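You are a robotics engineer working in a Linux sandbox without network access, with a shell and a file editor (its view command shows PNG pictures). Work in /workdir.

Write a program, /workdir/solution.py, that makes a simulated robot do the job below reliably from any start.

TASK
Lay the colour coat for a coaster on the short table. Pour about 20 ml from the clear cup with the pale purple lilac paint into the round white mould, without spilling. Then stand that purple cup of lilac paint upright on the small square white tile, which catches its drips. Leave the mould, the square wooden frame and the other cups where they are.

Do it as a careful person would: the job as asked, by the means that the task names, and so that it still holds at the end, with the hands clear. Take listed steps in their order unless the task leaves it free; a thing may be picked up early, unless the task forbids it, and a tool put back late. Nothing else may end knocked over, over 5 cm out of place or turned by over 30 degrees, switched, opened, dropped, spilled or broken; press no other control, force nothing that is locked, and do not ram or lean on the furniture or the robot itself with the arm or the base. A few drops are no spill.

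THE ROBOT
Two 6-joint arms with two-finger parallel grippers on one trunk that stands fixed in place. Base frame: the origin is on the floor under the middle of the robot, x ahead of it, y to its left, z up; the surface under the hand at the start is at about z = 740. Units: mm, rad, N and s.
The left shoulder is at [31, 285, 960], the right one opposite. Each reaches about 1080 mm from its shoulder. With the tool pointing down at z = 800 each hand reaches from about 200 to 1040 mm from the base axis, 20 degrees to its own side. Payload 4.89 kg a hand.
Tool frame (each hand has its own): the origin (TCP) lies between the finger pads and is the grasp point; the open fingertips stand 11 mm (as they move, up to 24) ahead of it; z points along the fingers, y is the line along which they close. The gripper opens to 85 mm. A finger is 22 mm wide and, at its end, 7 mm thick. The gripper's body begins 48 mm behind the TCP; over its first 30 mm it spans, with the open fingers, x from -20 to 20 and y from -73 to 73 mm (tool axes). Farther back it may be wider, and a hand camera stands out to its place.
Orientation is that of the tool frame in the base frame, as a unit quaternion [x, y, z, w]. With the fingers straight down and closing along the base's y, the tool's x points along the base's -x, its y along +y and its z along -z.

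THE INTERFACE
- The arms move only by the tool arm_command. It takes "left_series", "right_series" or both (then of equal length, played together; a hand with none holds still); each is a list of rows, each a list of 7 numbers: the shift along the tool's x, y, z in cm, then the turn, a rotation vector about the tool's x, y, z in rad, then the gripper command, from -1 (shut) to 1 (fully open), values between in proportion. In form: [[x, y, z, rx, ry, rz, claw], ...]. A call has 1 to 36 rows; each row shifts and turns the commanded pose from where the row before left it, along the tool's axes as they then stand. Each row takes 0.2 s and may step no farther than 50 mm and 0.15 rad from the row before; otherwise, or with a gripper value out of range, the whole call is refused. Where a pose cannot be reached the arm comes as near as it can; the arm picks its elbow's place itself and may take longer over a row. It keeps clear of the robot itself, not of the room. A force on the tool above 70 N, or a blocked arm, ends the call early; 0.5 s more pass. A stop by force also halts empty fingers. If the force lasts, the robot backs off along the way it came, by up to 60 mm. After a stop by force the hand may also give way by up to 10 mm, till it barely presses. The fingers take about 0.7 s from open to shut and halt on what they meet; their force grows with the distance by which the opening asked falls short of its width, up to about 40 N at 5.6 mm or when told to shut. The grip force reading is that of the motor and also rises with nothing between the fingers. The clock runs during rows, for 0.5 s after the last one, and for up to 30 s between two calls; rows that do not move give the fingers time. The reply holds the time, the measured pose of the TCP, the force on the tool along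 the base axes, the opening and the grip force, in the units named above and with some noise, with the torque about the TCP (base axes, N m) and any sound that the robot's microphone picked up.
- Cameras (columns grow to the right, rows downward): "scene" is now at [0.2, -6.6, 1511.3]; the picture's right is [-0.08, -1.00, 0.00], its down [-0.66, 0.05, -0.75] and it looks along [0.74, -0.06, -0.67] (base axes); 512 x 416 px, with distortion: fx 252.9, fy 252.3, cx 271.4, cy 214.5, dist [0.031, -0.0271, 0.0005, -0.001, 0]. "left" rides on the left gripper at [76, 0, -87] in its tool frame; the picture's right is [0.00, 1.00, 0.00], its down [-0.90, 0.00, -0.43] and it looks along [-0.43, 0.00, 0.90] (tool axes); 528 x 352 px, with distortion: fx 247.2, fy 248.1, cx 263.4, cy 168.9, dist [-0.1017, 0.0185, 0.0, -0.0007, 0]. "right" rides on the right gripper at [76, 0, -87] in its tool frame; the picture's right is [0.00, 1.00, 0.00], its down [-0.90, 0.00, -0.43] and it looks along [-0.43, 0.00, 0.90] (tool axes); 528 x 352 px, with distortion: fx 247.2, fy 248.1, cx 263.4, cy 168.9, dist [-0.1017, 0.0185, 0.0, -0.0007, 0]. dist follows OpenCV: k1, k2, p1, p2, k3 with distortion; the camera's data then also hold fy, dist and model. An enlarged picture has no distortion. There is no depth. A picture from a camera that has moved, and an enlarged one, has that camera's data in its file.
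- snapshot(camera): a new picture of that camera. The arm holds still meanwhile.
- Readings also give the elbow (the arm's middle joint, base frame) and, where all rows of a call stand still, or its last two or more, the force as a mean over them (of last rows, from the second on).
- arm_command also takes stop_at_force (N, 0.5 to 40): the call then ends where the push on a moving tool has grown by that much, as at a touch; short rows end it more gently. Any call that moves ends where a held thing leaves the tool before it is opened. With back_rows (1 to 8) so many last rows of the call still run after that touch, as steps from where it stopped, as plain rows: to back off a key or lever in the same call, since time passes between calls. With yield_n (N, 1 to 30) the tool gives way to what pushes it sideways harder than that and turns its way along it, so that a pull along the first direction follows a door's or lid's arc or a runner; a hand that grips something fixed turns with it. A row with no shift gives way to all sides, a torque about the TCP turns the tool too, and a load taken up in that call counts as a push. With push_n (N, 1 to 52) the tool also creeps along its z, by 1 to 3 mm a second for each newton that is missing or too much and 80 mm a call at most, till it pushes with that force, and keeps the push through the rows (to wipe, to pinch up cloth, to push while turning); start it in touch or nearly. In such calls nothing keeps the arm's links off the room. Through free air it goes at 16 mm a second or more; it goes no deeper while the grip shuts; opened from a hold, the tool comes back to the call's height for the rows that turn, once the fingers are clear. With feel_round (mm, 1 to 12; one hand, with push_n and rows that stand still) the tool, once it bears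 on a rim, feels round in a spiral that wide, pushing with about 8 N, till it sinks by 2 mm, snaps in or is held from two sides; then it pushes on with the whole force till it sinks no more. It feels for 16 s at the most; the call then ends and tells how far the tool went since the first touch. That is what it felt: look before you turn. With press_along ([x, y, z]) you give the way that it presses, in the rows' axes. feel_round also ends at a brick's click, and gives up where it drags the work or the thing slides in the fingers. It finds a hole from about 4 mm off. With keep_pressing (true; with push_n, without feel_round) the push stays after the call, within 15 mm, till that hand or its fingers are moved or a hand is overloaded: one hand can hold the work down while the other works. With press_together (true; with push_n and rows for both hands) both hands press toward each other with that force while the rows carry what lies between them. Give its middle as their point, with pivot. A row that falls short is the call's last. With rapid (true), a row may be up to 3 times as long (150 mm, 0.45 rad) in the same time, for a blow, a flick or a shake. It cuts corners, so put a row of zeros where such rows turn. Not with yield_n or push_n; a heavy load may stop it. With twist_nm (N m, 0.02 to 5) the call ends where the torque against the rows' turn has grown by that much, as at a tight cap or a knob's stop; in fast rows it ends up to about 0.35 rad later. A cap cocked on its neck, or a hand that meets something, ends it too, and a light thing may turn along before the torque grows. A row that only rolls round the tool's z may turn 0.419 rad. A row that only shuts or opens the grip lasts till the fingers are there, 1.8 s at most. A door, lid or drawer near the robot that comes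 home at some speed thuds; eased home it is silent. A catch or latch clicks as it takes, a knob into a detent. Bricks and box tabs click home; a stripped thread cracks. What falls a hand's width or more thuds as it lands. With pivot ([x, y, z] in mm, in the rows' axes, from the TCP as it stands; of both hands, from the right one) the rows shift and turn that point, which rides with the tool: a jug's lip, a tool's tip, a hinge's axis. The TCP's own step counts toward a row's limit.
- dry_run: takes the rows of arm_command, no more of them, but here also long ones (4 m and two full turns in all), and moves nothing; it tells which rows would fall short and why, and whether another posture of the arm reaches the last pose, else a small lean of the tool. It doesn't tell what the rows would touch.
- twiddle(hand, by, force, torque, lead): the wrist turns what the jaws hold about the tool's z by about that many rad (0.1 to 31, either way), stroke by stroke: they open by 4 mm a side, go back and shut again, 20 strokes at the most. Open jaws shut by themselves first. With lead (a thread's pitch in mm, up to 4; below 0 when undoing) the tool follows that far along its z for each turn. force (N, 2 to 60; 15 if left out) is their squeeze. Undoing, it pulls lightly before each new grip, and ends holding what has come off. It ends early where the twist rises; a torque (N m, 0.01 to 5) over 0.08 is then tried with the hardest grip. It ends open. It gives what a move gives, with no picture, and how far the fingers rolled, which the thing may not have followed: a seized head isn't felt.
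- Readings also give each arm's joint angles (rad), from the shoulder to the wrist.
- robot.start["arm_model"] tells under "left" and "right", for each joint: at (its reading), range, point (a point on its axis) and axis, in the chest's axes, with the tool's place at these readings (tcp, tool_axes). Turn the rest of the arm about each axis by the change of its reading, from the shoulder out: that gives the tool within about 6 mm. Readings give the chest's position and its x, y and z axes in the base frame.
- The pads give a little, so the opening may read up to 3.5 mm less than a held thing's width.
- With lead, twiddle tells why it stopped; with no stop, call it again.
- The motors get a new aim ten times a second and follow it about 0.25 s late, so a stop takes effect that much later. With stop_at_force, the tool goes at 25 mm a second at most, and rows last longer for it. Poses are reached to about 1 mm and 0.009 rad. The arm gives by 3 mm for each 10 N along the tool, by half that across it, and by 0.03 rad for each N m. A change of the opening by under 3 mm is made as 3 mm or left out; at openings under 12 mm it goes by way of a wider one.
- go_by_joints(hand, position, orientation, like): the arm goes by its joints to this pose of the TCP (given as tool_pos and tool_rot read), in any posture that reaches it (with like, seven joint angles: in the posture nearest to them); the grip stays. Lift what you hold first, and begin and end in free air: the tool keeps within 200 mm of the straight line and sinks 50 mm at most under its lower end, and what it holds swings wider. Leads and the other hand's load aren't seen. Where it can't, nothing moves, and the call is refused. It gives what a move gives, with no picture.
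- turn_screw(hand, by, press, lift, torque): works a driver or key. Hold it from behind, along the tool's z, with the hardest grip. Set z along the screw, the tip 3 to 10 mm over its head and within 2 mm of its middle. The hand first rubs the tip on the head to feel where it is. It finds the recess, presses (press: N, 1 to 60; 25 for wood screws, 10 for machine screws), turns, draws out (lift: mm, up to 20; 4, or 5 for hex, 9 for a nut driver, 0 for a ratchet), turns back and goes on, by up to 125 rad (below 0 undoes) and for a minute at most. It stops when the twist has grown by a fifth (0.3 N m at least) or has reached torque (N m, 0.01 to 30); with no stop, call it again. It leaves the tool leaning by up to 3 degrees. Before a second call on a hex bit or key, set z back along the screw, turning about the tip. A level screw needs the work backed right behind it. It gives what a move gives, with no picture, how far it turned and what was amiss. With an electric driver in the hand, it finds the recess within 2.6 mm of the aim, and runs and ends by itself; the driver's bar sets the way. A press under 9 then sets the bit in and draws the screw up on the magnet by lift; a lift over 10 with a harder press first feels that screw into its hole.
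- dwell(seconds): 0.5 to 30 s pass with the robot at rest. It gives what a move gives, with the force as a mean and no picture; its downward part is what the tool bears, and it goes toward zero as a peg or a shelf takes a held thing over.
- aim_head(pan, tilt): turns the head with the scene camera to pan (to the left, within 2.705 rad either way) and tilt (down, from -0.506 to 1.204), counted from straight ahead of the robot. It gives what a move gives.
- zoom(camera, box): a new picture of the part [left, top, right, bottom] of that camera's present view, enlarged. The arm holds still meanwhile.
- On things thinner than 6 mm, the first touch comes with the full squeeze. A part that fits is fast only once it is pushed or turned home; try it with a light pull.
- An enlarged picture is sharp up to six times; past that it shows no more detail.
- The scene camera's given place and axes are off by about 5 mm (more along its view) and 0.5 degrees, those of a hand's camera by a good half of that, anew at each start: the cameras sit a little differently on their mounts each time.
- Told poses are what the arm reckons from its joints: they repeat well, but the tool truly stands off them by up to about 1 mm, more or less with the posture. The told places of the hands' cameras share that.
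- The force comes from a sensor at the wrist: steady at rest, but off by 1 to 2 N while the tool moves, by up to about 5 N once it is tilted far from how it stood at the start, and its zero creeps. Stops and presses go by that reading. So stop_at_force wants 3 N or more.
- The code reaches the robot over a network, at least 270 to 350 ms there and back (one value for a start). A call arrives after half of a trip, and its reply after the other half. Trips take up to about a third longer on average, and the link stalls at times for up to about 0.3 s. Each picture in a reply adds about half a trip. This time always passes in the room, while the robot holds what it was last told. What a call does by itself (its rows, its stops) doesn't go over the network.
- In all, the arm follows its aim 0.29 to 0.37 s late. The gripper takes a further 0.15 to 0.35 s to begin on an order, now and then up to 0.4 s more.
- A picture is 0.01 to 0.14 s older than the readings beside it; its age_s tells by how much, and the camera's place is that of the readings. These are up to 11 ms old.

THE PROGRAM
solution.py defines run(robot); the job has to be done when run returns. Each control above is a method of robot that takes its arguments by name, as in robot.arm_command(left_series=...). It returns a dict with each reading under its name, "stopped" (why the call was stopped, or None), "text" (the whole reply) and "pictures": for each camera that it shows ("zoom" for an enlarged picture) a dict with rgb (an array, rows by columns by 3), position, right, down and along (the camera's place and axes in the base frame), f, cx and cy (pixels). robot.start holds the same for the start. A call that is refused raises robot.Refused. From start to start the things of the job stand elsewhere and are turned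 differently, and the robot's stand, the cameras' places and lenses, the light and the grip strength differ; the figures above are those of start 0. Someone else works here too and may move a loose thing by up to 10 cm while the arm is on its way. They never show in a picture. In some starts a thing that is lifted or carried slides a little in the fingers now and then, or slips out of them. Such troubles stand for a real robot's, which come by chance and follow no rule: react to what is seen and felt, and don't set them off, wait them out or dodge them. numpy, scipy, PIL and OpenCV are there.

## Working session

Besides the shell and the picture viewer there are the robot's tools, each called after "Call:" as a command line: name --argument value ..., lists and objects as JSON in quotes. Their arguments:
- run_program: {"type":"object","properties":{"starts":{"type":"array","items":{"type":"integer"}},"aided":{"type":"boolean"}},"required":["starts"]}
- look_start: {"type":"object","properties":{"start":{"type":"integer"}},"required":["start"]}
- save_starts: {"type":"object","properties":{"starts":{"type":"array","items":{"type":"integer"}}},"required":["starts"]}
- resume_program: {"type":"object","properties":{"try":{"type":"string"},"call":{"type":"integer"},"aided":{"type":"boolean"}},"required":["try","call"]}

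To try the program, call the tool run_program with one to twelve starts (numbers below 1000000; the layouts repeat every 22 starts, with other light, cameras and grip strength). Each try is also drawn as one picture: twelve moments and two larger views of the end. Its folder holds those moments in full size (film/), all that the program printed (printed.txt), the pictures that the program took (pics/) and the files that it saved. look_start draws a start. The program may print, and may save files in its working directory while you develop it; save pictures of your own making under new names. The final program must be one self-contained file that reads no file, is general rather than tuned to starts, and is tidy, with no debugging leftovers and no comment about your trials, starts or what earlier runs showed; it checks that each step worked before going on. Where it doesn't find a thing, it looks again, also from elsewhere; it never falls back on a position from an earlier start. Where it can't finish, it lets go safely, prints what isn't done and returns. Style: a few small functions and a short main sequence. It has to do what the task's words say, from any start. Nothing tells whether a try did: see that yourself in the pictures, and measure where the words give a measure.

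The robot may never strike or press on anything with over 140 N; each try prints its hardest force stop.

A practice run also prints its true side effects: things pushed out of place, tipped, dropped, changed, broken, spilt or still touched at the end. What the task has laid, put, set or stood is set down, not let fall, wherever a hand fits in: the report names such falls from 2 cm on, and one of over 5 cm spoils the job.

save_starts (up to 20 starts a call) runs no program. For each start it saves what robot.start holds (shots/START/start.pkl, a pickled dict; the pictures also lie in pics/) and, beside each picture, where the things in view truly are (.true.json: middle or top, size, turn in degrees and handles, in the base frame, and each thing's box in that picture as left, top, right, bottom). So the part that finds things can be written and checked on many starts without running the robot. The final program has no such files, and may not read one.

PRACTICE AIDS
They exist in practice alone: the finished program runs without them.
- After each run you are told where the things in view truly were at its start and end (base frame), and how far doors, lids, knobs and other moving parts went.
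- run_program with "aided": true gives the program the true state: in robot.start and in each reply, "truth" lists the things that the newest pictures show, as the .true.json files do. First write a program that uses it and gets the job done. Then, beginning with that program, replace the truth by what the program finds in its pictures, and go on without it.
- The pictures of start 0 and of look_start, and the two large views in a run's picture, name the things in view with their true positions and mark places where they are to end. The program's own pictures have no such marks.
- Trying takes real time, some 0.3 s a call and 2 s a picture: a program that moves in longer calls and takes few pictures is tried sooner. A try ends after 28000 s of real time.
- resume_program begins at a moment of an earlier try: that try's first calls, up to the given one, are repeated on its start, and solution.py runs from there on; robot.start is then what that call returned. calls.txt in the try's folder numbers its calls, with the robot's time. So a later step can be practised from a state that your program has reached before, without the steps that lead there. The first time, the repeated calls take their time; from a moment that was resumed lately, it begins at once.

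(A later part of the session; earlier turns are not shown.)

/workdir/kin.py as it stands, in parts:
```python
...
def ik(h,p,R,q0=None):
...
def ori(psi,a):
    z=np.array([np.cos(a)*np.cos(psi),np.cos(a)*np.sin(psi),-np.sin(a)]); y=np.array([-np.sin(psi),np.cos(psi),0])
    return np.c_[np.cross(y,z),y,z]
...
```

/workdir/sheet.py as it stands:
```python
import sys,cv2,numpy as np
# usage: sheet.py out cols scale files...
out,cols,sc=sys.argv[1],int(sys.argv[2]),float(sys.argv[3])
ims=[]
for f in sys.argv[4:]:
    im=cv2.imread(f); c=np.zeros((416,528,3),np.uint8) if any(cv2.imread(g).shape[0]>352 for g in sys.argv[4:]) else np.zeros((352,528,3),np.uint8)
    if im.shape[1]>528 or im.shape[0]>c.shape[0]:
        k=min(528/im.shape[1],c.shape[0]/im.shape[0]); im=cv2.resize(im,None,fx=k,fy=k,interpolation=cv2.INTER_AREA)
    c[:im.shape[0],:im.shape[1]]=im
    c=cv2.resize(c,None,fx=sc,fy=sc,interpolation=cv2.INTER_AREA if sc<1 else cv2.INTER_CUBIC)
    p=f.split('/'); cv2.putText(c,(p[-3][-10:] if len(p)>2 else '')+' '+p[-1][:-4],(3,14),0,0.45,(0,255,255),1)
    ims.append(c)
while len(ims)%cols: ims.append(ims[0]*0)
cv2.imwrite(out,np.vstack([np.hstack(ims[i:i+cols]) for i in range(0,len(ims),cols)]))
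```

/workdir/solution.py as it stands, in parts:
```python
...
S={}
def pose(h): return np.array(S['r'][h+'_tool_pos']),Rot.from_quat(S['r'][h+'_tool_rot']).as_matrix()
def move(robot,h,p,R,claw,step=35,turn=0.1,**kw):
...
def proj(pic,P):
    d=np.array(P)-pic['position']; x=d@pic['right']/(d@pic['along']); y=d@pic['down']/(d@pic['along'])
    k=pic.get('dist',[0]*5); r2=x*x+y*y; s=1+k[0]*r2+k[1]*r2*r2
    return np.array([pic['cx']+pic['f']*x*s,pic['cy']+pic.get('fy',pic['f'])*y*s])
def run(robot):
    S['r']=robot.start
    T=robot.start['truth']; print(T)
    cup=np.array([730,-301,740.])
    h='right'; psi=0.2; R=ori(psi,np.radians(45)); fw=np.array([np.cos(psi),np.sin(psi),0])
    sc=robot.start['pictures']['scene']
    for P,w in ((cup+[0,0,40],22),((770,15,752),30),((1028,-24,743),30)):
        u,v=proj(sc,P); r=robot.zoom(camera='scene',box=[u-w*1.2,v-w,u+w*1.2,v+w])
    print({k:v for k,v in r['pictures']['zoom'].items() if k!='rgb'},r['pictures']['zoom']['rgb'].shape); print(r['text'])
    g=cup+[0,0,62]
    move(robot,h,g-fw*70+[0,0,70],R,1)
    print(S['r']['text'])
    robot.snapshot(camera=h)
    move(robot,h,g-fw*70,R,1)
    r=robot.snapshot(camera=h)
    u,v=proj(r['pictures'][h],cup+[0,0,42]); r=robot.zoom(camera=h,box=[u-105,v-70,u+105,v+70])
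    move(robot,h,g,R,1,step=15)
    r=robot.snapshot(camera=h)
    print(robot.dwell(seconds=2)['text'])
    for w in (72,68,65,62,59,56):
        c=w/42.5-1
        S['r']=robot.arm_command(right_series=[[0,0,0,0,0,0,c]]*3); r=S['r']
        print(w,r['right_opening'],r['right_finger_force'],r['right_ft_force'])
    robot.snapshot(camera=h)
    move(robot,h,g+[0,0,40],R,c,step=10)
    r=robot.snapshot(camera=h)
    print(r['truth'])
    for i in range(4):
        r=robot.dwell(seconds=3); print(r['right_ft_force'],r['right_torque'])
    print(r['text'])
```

View /workdir/m.png

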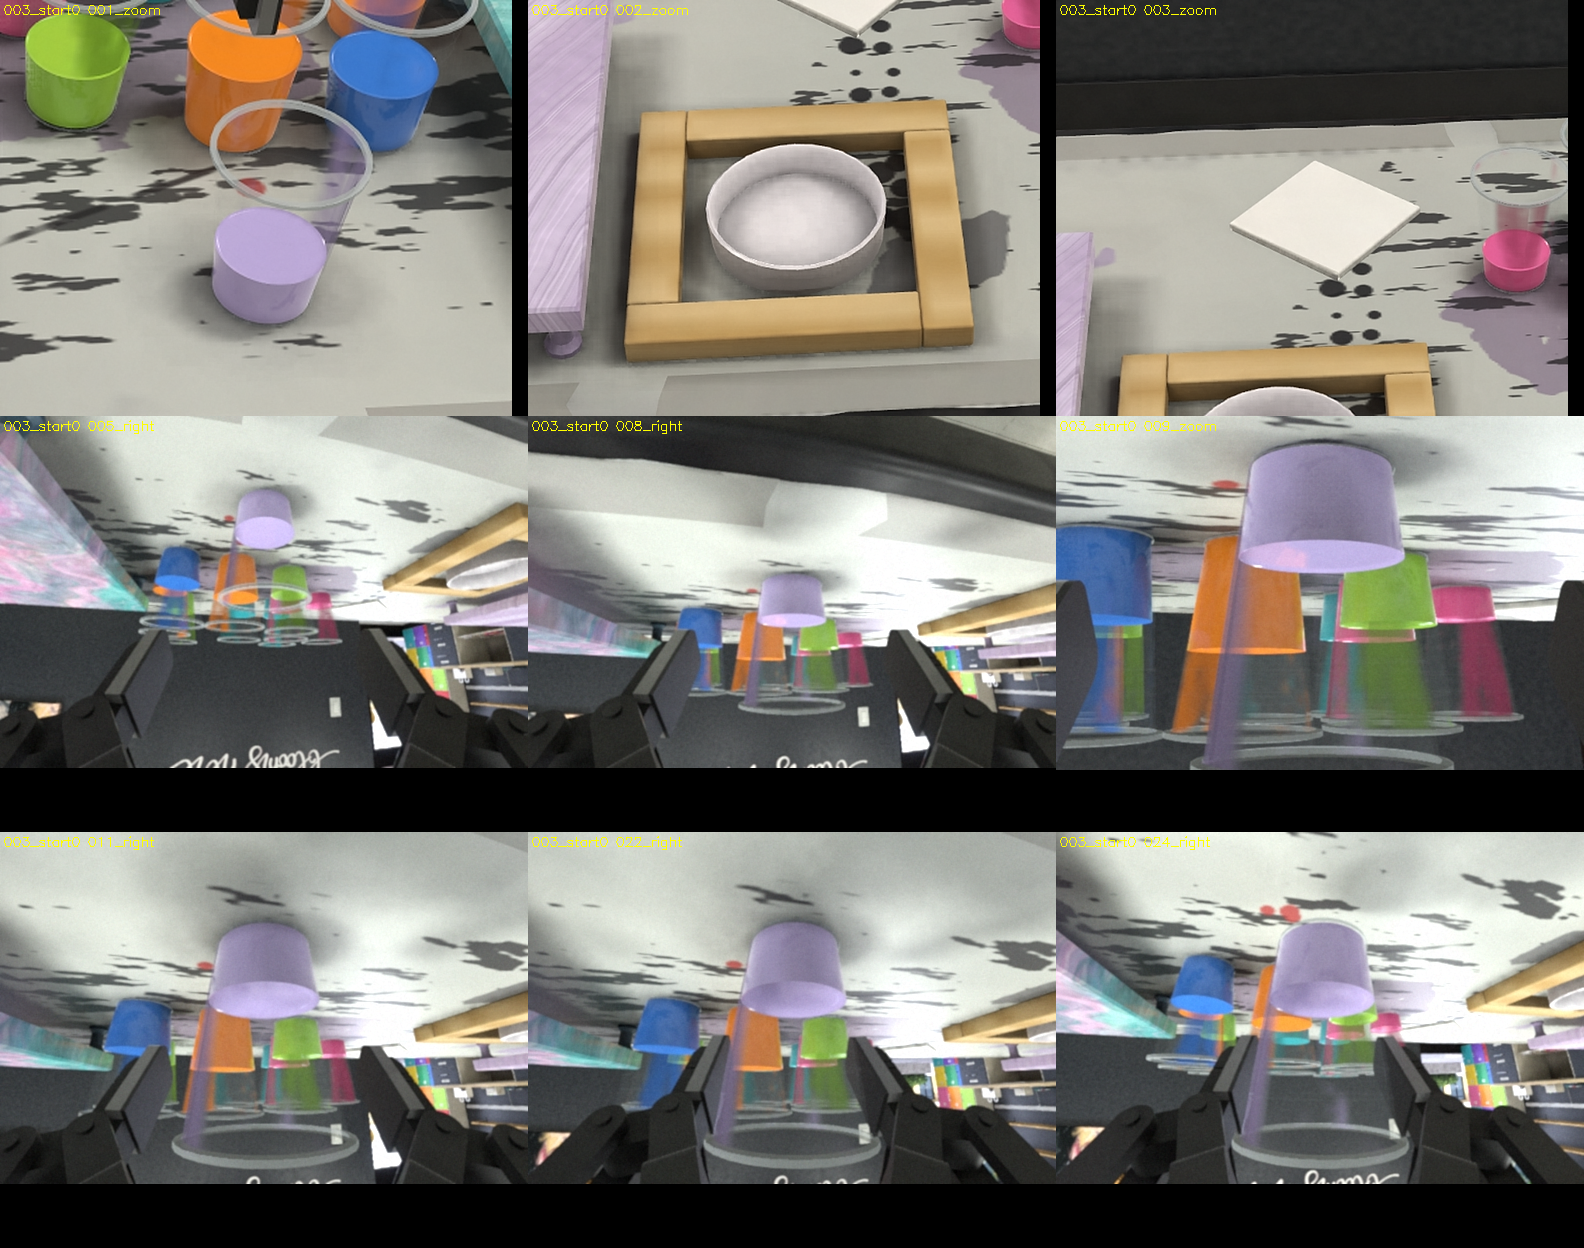

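```bash
cd /workdir && cat > feas.py <<'E'
from kin import *
np.set_printoptions(precision=2,suppress=True,linewidth=200)
for h,M in (('left',(820,15)),('left',(770,115)),('left',(870,-30)),('right',(820,15)),('right',(770,15)),('right',(820,115))):
    J=np.array([60,420 if h=='left' else -420]); b=np.arctan2(*(np.array(M)-J)[::-1]); sg=-1 if h=='left' else 1
    for d in (-60,-40,-20,0,20,40,60,80):
        psi=b+sg*np.radians(d); q=None; out=[]
        for th in (0,20,40,60,70,80,90):
            a=np.radians(45+th); t=np.radians(th); fw=np.array([np.cos(psi),np.sin(psi),0])
            ax=fw*np.sin(t)+[0,0,np.cos(t)]; rad=fw*np.cos(t)-np.array([0,0,np.sin(t)])
            lip=np.array([*M,778+max(85*np.cos(t)-10*np.sin(t),5)])-fw*10
            p=lip-rad*32-ax*23
            q,e=ik(h,p,ori(psi,a),q); out.append(f'{q[3]:.2f}' if e<1 else ' -- ')
        print(h,M,d,out,q)
E
python3 feas.py
```

```text
left (820, 15) -60 ['1.20', '1.12', '0.95', '0.68', '0.47', ' -- ', ' -- '] [0.21 1.45 0.   0.03 0.93 1.04 0.63]
left (820, 15) -40 ['1.42', '1.30', '1.05', '0.63', '0.18', ' -- ', ' -- '] [0.24 1.44 0.   0.03 0.87 1.21 0.37]
left (820, 15) -20 ['1.57', '1.41', '1.11', '0.60', ' -- ', ' -- ', ' -- '] [0.29 1.43 0.   0.03 0.85 1.43 0.13]
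left (820, 15) 0 ['1.62', '1.46', '1.14', '0.59', ' -- ', ' -- ', ' -- '] [ 0.34  1.43  0.    0.03  0.86  1.66 -0.12]
left (820, 15) 20 ['1.59', '1.42', '1.11', '0.61', ' -- ', ' -- ', ' -- '] [ 0.39  1.44  0.    0.03  0.9   1.89 -0.38]
left (820, 15) 40 ['1.46', '1.31', '1.05', '0.65', '0.26', ' -- ', ' -- '] [ 0.44  1.45  0.    0.03  0.98  2.09 -0.64]
left (820, 15) 60 ['1.23', '1.12', '0.95', '0.70', '0.51', '0.16', ' -- '] [ 0.47  1.47  0.    0.03  1.11  2.24 -0.94]
left (820, 15) 80 ['0.84', '0.84', '0.81', '0.75', '0.70', '0.63', '0.53'] [ 0.49  1.26  0.    0.53  1.62  2.34 -1.32]
left (770, 115) -60 ['1.54', '1.48', '1.35', '1.17', '1.05', '0.91', '0.73'] [0.11 1.11 0.   0.73 1.21 1.07 0.58]
left (770, 115) -40 ['1.73', '1.63', '1.43', '1.14', '0.96', '0.73', '0.36'] [0.15 1.28 0.   0.36 0.91 1.26 0.33]
left (770, 115) -20 ['1.86', '1.73', '1.48', '1.12', '0.89', '0.58', ' -- '] [0.2  1.43 0.   0.03 0.71 1.46 0.11]
left (770, 115) 0 ['1.91', '1.76', '1.49', '1.12', '0.87', '0.54', ' -- '] [ 0.26  1.43  0.    0.03  0.72  1.67 -0.11]
left (770, 115) 20 ['1.88', '1.73', '1.47', '1.13', '0.90', '0.61', ' -- '] [ 0.31  1.44  0.    0.03  0.75  1.88 -0.33]
left (770, 115) 40 ['1.77', '1.63', '1.42', '1.15', '0.98', '0.77', '0.45'] [ 0.35  1.25  0.    0.45  1.06  2.07 -0.58]
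left (770, 115) 60 ['1.56', '1.48', '1.35', '1.18', '1.08', '0.96', '0.80'] [ 0.39  1.1   0.    0.8   1.44  2.24 -0.91]
left (770, 115) 80 ['1.26', '1.26', '1.25', '1.21', '1.18', '1.14', '1.08'] [ 0.41  0.99  0.    1.08  1.9   2.34 -1.32]
left (870, -30) -60 ['0.88', '0.77', '0.50', ' -- ', ' -- ', ' -- ', ' -- '] [0.24 1.46 0.   0.03 1.05 0.99 0.7 ]
left (870, -30) -40 ['1.16', '1.01', '0.67', ' -- ', ' -- ', ' -- ', ' -- '] [0.26 1.44 0.   0.03 0.98 1.18 0.42]
left (870, -30) -20 ['1.32', '1.14', '0.76', ' -- ', ' -- ', ' -- ', ' -- '] [0.31 1.43 0.   0.03 0.96 1.4  0.14]
left (870, -30) 0 ['1.38', '1.19', '0.79', ' -- ', ' -- ', ' -- ', ' -- '] [ 0.36  1.43  0.    0.03  0.97  1.65 -0.13]
left (870, -30) 20 ['1.34', '1.15', '0.76', ' -- ', ' -- ', ' -- ', ' -- '] [ 0.41  1.44  0.    0.03  1.02  1.89 -0.41]
left (870, -30) 40 ['1.20', '1.02', '0.66', ' -- ', ' -- ', ' -- ', ' -- '] [ 0.46  1.46  0.    0.03  1.11  2.1  -0.71]
left (870, -30) 60 ['0.92', '0.77', '0.49', ' -- ', ' -- ', ' -- ', ' -- '] [ 0.49  1.48  0.    0.03  1.25  2.26 -1.02]
left (870, -30) 80 ['0.28', '0.26', '0.09', ' -- ', ' -- ', ' -- ', ' -- '] [ 0.51  1.51  0.    0.03  1.46  2.34 -1.39]
right (820, 15) -60 ['1.14', '1.05', '0.87', '0.57', '0.28', ' -- ', ' -- '] [0.24 1.45 0.   0.03 0.95 1.03 0.65]
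right (820, 15) -40 ['1.37', '1.24', '0.98', '0.51', ' -- ', ' -- ', ' -- '] [0.28 1.44 0.   0.03 0.89 1.21 0.38]
right (820, 15) -20 ['1.51', '1.36', '1.05', '0.47', ' -- ', ' -- ', ' -- '] [0.32 1.43 0.   0.03 0.87 1.42 0.13]
right (820, 15) 0 ['1.57', '1.40', '1.07', '0.46', ' -- ', ' -- ', ' -- '] [ 0.37  1.43  0.    0.03  0.88  1.66 -0.12]
right (820, 15) 20 ['1.54', '1.37', '1.05', '0.48', ' -- ', ' -- ', ' -- '] [ 0.43  1.44  0.    0.03  0.93  1.89 -0.38]
right (820, 15) 40 ['1.41', '1.25', '0.98', '0.52', ' -- ', ' -- ', ' -- '] [ 0.47  1.45  0.    0.03  1.01  2.09 -0.66]
right (820, 15) 60 ['1.17', '1.05', '0.87', '0.58', '0.34', ' -- ', ' -- '] [ 0.5   1.47  0.    0.03  1.14  2.25 -0.96]
right (820, 15) 80 ['0.75', '0.75', '0.71', '0.64', '0.59', '0.50', '0.38'] [ 0.52  1.34  0.    0.38  1.54  2.34 -1.32]
right (770, 15) -60 ['1.32', '1.24', '1.09', '0.87', '0.71', '0.49', ' -- '] [0.27 1.45 0.   0.03 0.87 1.05 0.6 ]
right (770, 15) -40 ['1.53', '1.41', '1.18', '0.83', '0.56', ' -- ', ' -- '] [0.3  1.44 0.   0.03 0.82 1.23 0.35]
right (770, 15) -20 ['1.66', '1.52', '1.24', '0.80', '0.44', ' -- ', ' -- '] [0.35 1.43 0.   0.03 0.8  1.44 0.12]
right (770, 15) 0 ['1.72', '1.56', '1.26', '0.80', '0.40', ' -- ', ' -- '] [ 0.4   1.43  0.    0.03  0.81  1.67 -0.12]
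right (770, 15) 20 ['1.69', '1.53', '1.24', '0.81', '0.46', ' -- ', ' -- '] [ 0.45  1.44  0.    0.03  0.85  1.89 -0.36]
right (770, 15) 40 ['1.57', '1.42', '1.18', '0.84', '0.59', '0.03', ' -- '] [ 0.5   1.45  0.    0.03  0.93  2.08 -0.62]
right (770, 15) 60 ['1.35', '1.25', '1.09', '0.88', '0.74', '0.56', '0.20'] [ 0.53  1.39  0.    0.2   1.14  2.24 -0.9 ]
right (770, 15) 80 ['0.99', '1.00', '0.97', '0.92', '0.88', '0.83', '0.75'] [ 0.55  1.15  0.    0.75  1.73  2.34 -1.32]
right (820, 115) -60 ['0.87', '0.75', '0.47', ' -- ', ' -- ', ' -- ', ' -- '] [0.34 1.46 0.   0.03 1.06 0.99 0.7 ]
right (820, 115) -40 ['1.14', '0.99', '0.64', ' -- ', ' -- ', ' -- ', ' -- '] [0.37 1.44 0.   0.03 0.99 1.17 0.42]
right (820, 115) -20 ['1.31', '1.13', '0.74', ' -- ', ' -- ', ' -- ', ' -- '] [0.41 1.43 0.   0.03 0.96 1.4  0.14]
right (820, 115) 0 ['1.37', '1.18', '0.77', ' -- ', ' -- ', ' -- ', ' -- '] [ 0.47  1.43  0.    0.03  0.98  1.65 -0.13]
right (820, 115) 20 ['1.33', '1.14', '0.74', ' -- ', ' -- ', ' -- ', ' -- '] [ 0.52  1.44  0.    0.03  1.03  1.89 -0.41]
right (820, 115) 40 ['1.19', '1.00', '0.64', ' -- ', ' -- ', ' -- ', ' -- '] [ 0.56  1.46  0.    0.03  1.12  2.1  -0.71]
right (820, 115) 60 ['0.91', '0.75', '0.46', ' -- ', ' -- ', ' -- ', ' -- '] [ 0.59  1.48  0.    0.03  1.26  2.26 -1.03]
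right (820, 115) 80 ['0.22', '0.20', ' -- ', ' -- ', ' -- ', ' -- ', ' -- '] [ 0.61  1.51  0.    0.03  1.46  2.34 -1.39]
```

```bash
cd /workdir && python3 - <<'E'
s=open('solution.py').read()
head=s[:s.index('def run(robot)')]
head+='''
def path(robot,h,poses,claw):
    p0,R0=pose(h); rows=[]
    for p,R in poses:
        rows.append([float(x) for x in [*(R0.T@(p-p0)/10),*Rot.from_matrix(R0.T@R).as_rotvec(),claw]]); p0,R0=p,R
    for i in range(0,len(rows),36):
        S['r']=robot.arm_command(**{h+'_series':rows[i:i+36]})
def zoom(robot,cam,P,w):
    pic=robot.snapshot(camera=cam)['pictures'][cam]
    u,v=proj(pic,P); H,W=pic['rgb'].shape[:2]; k=W/H
    return robot.zoom(camera=cam,box=[u-w*k,v-w,u+w*k,v+w])
'''
open('exphead.py','w').write(head)
open('solution.py','w').write(head+'''
def run(robot):
    S['r']=robot.start
    cup=np.array([730,-301,740.]); M=np.array([770,15,764.])
    h='right'; psi=0.2; a=np.radians(45); R=ori(psi,a); fw=np.array([np.cos(psi),np.sin(psi),0])
    g=cup+[0,0,62]
    move(robot,h,g-fw*70+[0,0,70],R,1)
    move(robot,h,g,R,1,step=15)
    c=55/42.5-1
    S['r']=robot.arm_command(right_series=[[0,0,0,0,0,0,c]]*4)
    zoom(robot,h,g-[0,0,42],55)
    move(robot,h,g+[0,0,50],R,c,step=10)
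    zoom(robot,h,g+[0,0,50-42],55)
    b=np.arctan2(435,710); d=b+np.pi/2; pd=np.array([np.cos(d),np.sin(d),0]); ax=np.cross([0,0,1],pd)
    R0=ori(d-np.radians(45),a)
    def P(th):
        t=np.radians(th); Q=Rot.from_rotvec(ax*t).as_matrix()
        lip=M-pd*8+[0,0,12+max(85*np.cos(t)-10*np.sin(t),18)]
        return lip-Q@(pd*32+[0,0,23]),Q@R0
    move(robot,'left',np.array([800,220,900.]),ori(-1.7,np.radians(55)),1)
    move(robot,h,g+[0,0,90],R,c,step=10)
    move(robot,h,P(0)[0]+[0,0,30],R0,c,step=15,turn=0.05)
    move(robot,h,P(0)[0],R0,c,step=15,turn=0.05)
    zoom(robot,h,P(0)[0]-[0,0,42],55)
    th=0
    for t in (30,50,58,62,65,68,71,71,40,0):
        n=int(max(2,abs(t-th)/2.5))
        path(robot,h,[P(x) for x in np.linspace(th,t,n+1)[1:]],c); th=t
        r=robot.dwell(seconds=2)
        print(t,r['time'],r['right_tool_pos'],r['right_opening'],r['right_mean force'],r['right_joint angles'])
        r=robot.snapshot(camera=h)
        print([x for x in r['truth'] if x['centre'][2]>790 or 'mold' in x['name']])
        zoom(robot,'left',M+[0,0,30],50)
    zoom(robot,h,P(0)[0]-[0,0,42],55)
    zoom(robot,'scene',M,25)
''')
E
```

```text
(no output)
```

Call:
run_program --starts '[0]' --aided true

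```text
start 0: the program ran to its end; ended at 98 s after 68 calls; force stops 0; side effects: cup lilac is still touched; picture: runs/004_start0/film.png
truly, at the start (base frame, mm): paint cup middle [730.0, -301.0, 783.0], turned -71.0 degrees; coaster mold middle [770.0, 15.0, 752.0], turned -90.0 degrees; ceramic tile middle [1028.0, -24.0, 743.0], turned -131.0 degrees; paint cup middle [842.0, -313.0, 783.0], turned -25.0 degrees; paint cup middle [838.0, -381.0, 783.0], turned 9.0 degrees; paint cup middle [863.0, -239.0, 783.0], turned -141.0 degrees; paint cup middle [933.0, -226.0, 783.0], turned -38.0 degrees; paint cup middle [913.0, -402.0, 783.0], turned 83.0 degrees; painting on push pins middle [818.0, 284.0, 764.0], turned -90.0 degrees; unpinned stretcher frame middle [770.0, 15.0, 749.0], turned -90.0 degrees; paint cup middle [956.0, -296.0, 783.0], turned -105.0 degrees; painting on push pins middle [799.0, -586.0, 764.0], turned -90.0 degrees
truly, at the end (base frame, mm): paint cup middle [792.0, -18.0, 820.0], turned 1.0 degrees; coaster mold middle [770.0, 15.0, 752.0], turned -90.0 degrees; ceramic tile middle [1028.0, -24.0, 743.0], turned -131.0 degrees; unpinned stretcher frame middle [770.0, 15.0, 749.0], turned -90.0 degrees; painting on push pins middle [818.0, 284.0, 764.0], turned -90.0 degrees; paint cup middle [958.0, -155.0, 783.0], turned -163.0 degrees; paint cup middle [863.0, -239.0, 783.0], turned -141.0 degrees; paint cup middle [933.0, -226.0, 783.0], turned -38.0 degrees; paint cup middle [1002.0, -222.0, 783.0], turned 14.0 degrees; paint cup middle [842.0, -313.0, 783.0], turned -25.0 degrees; paint cup middle [956.0, -296.0, 783.0], turned -105.0 degrees; paint cup middle [838.0, -381.0, 783.0], turned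 9.0 degrees; paint cup middle [913.0, -402.0, 783.0], turned 83.0 degrees; paint cup middle [1000.0, -398.0, 783.0], turned 135.0 degrees
 'foot_top_z': [756.0, 874.0]}, {'name': 'coaster mold', 'centre': [770.0, 15.0, 752.0], 'size': [110.0, 107.0, 24.0], 'yaw': -90.0, 'tilt': 0, 'foot_top_z': [740.0, 764.0]}]
65 58.6 [792.1, -20.7, 822.4] 58.4 [-1.17, -0.37, -0.75] [0.449, 0.92, 0.0, 1.414, 2.955, 1.962, -1.326]
[{'name': 'paint cup', 'centre': [801.0, -32.0, 814.0], 'size': [66.0, 63.0, 85.0], 'yaw': 17.0, 'tilt': 66, 'foot_top_z': [757.0, 872.0]}, {'name': 'coaster mold', 'centre': [770.0, 15.0, 752.0], 'size': [110.0, 107.0, 24.0], 'yaw': -90.0, 'tilt': 0, 'foot_top_z': [740.0, 764.0]}]
68 64.6 [792.1, -20.2, 819.5] 58.4 [0.02, -0.18, -0.76] [0.461, 0.939, 0.0, 1.41, 2.988, 2.002, -1.344]
[{'name': 'paint cup', 'centre': [802.0, -33.0, 812.0], 'size': [66.0, 63.0, 85.0], 'yaw': 19.0, 'tilt': 68, 'foot_top_z': [755.0, 868.0]}, {'name': 'coaster mold', 'centre': [770.0, 15.0, 752.0], 'size': [110.0, 107.0, 24.0], 'yaw': -90.0, 'tilt': 0, 'foot_top_z': [740.0, 764.0]}]
71 70.8 [790.9, -18.8, 817.3] 58.4 [-0.63, -0.23, -0.74] [0.476, 0.958, 0.0, 1.401, 3.012, 2.056, -1.368]
[{'name': 'paint cup', 'centre': [801.0, -32.0, 810.0], 'size': [66.0, 63.0, 85.0], 'yaw': 21.0, 'tilt': 71, 'foot_top_z': [755.0, 866.0]}, {'name': 'coaster mold', 'centre': [770.0, 15.0, 752.0], 'size': [110.0, 107.0, 24.0], 'yaw': -90.0, 'tilt': 0, 'foot_top_z': [740.0, 764.0]}]
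71 76.7 [790.9, -19.4, 816.5] 58.4 [-0.49, -0.24, -0.68] [0.476, 0.958, 0.0, 1.403, 3.014, 2.056, -1.368]
[{'name': 'paint cup', 'centre': [801.0, -32.0, 810.0], 'size': [66.0, 63.0, 85.0], 'yaw': 21.0, 'tilt': 71, 'foot_top_z': [755.0, 865.0]}, {'name': 'coaster mold', 'centre': [770.0, 15.0, 752.0], 'size': [110.0, 107.0, 24.0], 'yaw': -90.0, 'tilt': 0, 'foot_top_z': [740.0, 764.0]}]
40 84.8 [795.1, -25.3, 837.9] 58.4 [-0.03, -0.49, -1.04] [0.318, 0.826, 0.0, 1.44, 2.793, 1.522, -1.203]
[{'name': 'paint cup', 'centre': [802.0, -33.0, 824.0], 'size': [66.0, 63.0, 85.0], 'yaw': 7.0, 'tilt': 40, 'foot_top_z': [763.0, 885.0]}, {'name': 'coaster mold', 'centre': [770.0, 15.0, 752.0], 'size': [110.0, 107.0, 24.0], 'yaw': -90.0, 'tilt': 0, 'foot_top_z': [740.0, 764.0]}]
0 93.6 [790.9, -19.2, 837.8] 58.4 [-0.51, -0.5, -0.02] [0.143, 0.878, 0.0, 1.405, 2.632, 0.855, -1.063]
[{'name': 'paint cup', 'centre': [792.0, -18.0, 820.0], 'size': [66.0, 63.0, 85.0], 'yaw': 1.0, 'tilt': 1, 'foot_top_z': [777.0, 863.0]}, {'name': 'coaster mold', 'centre': [770.0, 15.0, 752.0], 'size': [110.0, 107.0, 24.0], 'yaw': -90.0, 'tilt': 0, 'foot_top_z': [740.0, 764.0]}]
```

```bash
cd /workdir && P=runs/004_start0/pics; ls $P | grep png | tr '\n' ' '; python3 sheet.py m.png 4 0.75 $(ls $P/*_right.png | tail -n +4) ; python3 sheet.py m2.png 4 0.75 $(ls $P/*_zoom.png)
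```

```text
000_left.png 000_right.png 000_scene.png 005_right.png 006_zoom.png 009_right.png 010_zoom.png 017_right.png 018_zoom.png 022_right.png 023_left.png 024_zoom.png 028_right.png 029_left.png 030_zoom.png 034_right.png 035_left.png 036_zoom.png 040_right.png 041_left.png 042_zoom.png 046_right.png 047_left.png 048_zoom.png 052_right.png 053_left.png 054_zoom.png 058_right.png 059_left.png 060_zoom.png 064_right.png 065_left.png 066_zoom.png 070_right.png 071_left.png 072_zoom.png 076_right.png 077_left.png 078_zoom.png 079_right.png 080_zoom.png 082_scene.png 083_zoom.png 
```

View /workdir/m.png

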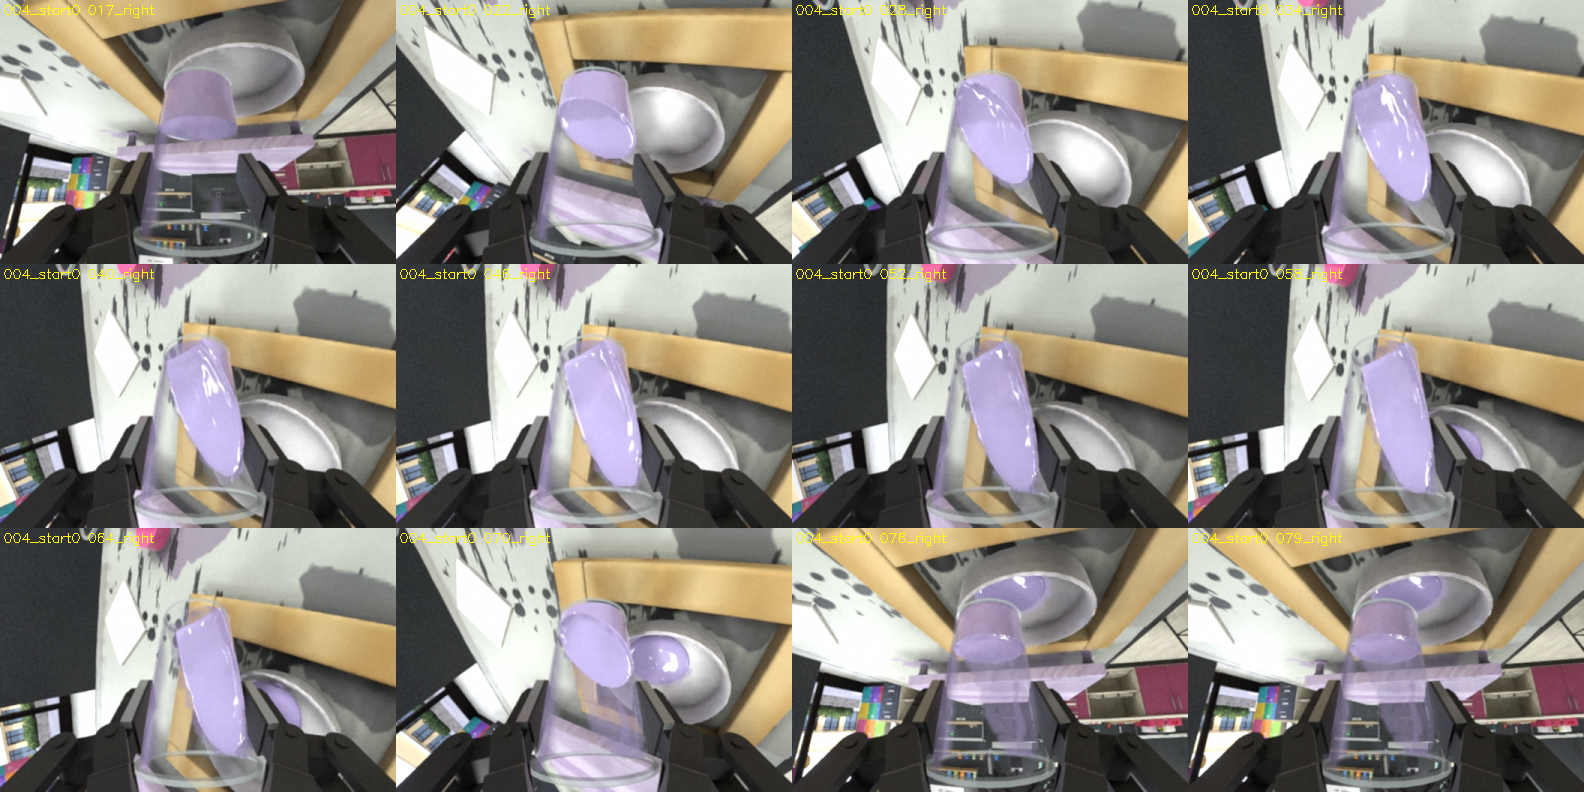

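View /workdir/m2.png

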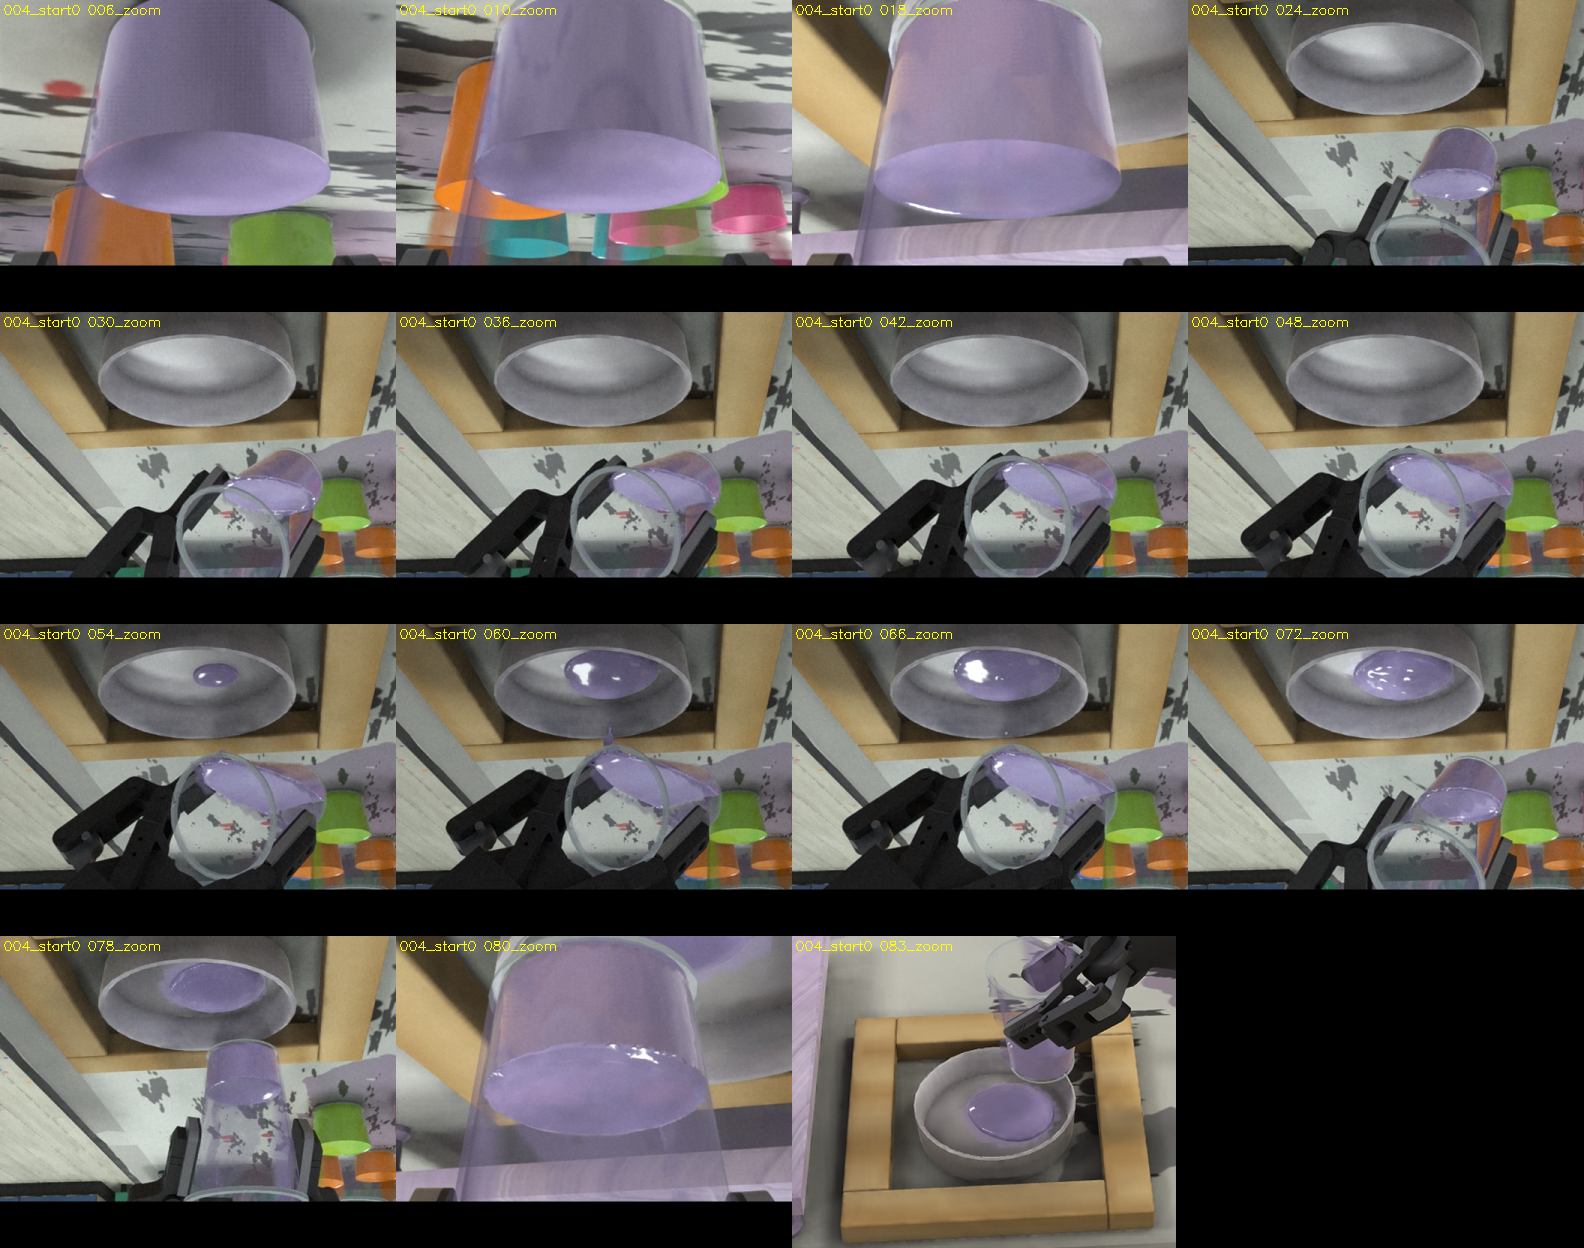

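```bash
cd /workdir && P=runs/004_start0/pics; python3 sheet.py m.png 2 1.5 $P/018_zoom.png $P/080_zoom.png $P/060_zoom.png $P/078_zoom.png; cat $P/018_zoom.json; grep -E '^[0-9]+ ' runs/004_start0/printed.txt | cut -c1-100
```

```text
{"position": [762.7, -131.3, 845.7], "right": [-0.9715, 0.2369, 0.0031], "down": [0.081, 0.3196, 0.9441], "along": [0.2226, 0.9175, -0.3298], "f": 775.0, "cx": 269.9, "cy": 231.9, "age_s": 0.022}30 33.4 [795.0, -24.9, 840.8] 59.1 [-0.38, 0.24, -0.15] [0.267, 0.819, 0.0, 1.433, 2.733, 1.351, -1.
50 40.5 [794.0, -24.7, 832.9] 58.4 [-0.06, -0.18, -0.93] [0.372, 0.852, 0.0, 1.442, 2.862, 1.702, -1
58 46.7 [793.5, -22.8, 827.4] 58.4 [-0.67, -0.17, -0.16] [0.412, 0.883, 0.0, 1.429, 2.911, 1.838, -1
62 52.7 [792.3, -22.5, 824.0] 58.4 [-0.49, -0.77, -0.71] [0.433, 0.902, 0.0, 1.426, 2.939, 1.908, -1
65 58.6 [792.1, -20.7, 822.4] 58.4 [-1.17, -0.37, -0.75] [0.449, 0.92, 0.0, 1.414, 2.955, 1.962, -1.
68 64.6 [792.1, -20.2, 819.5] 58.4 [0.02, -0.18, -0.76] [0.461, 0.939, 0.0, 1.41, 2.988, 2.002, -1.3
71 70.8 [790.9, -18.8, 817.3] 58.4 [-0.63, -0.23, -0.74] [0.476, 0.958, 0.0, 1.401, 3.012, 2.056, -1
71 76.7 [790.9, -19.4, 816.5] 58.4 [-0.49, -0.24, -0.68] [0.476, 0.958, 0.0, 1.403, 3.014, 2.056, -1
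40 84.8 [795.1, -25.3, 837.9] 58.4 [-0.03, -0.49, -1.04] [0.318, 0.826, 0.0, 1.44, 2.793, 1.522, -1.
0 93.6 [790.9, -19.2, 837.8] 58.4 [-0.51, -0.5, -0.02] [0.143, 0.878, 0.0, 1.405, 2.632, 0.855, -1.0
```

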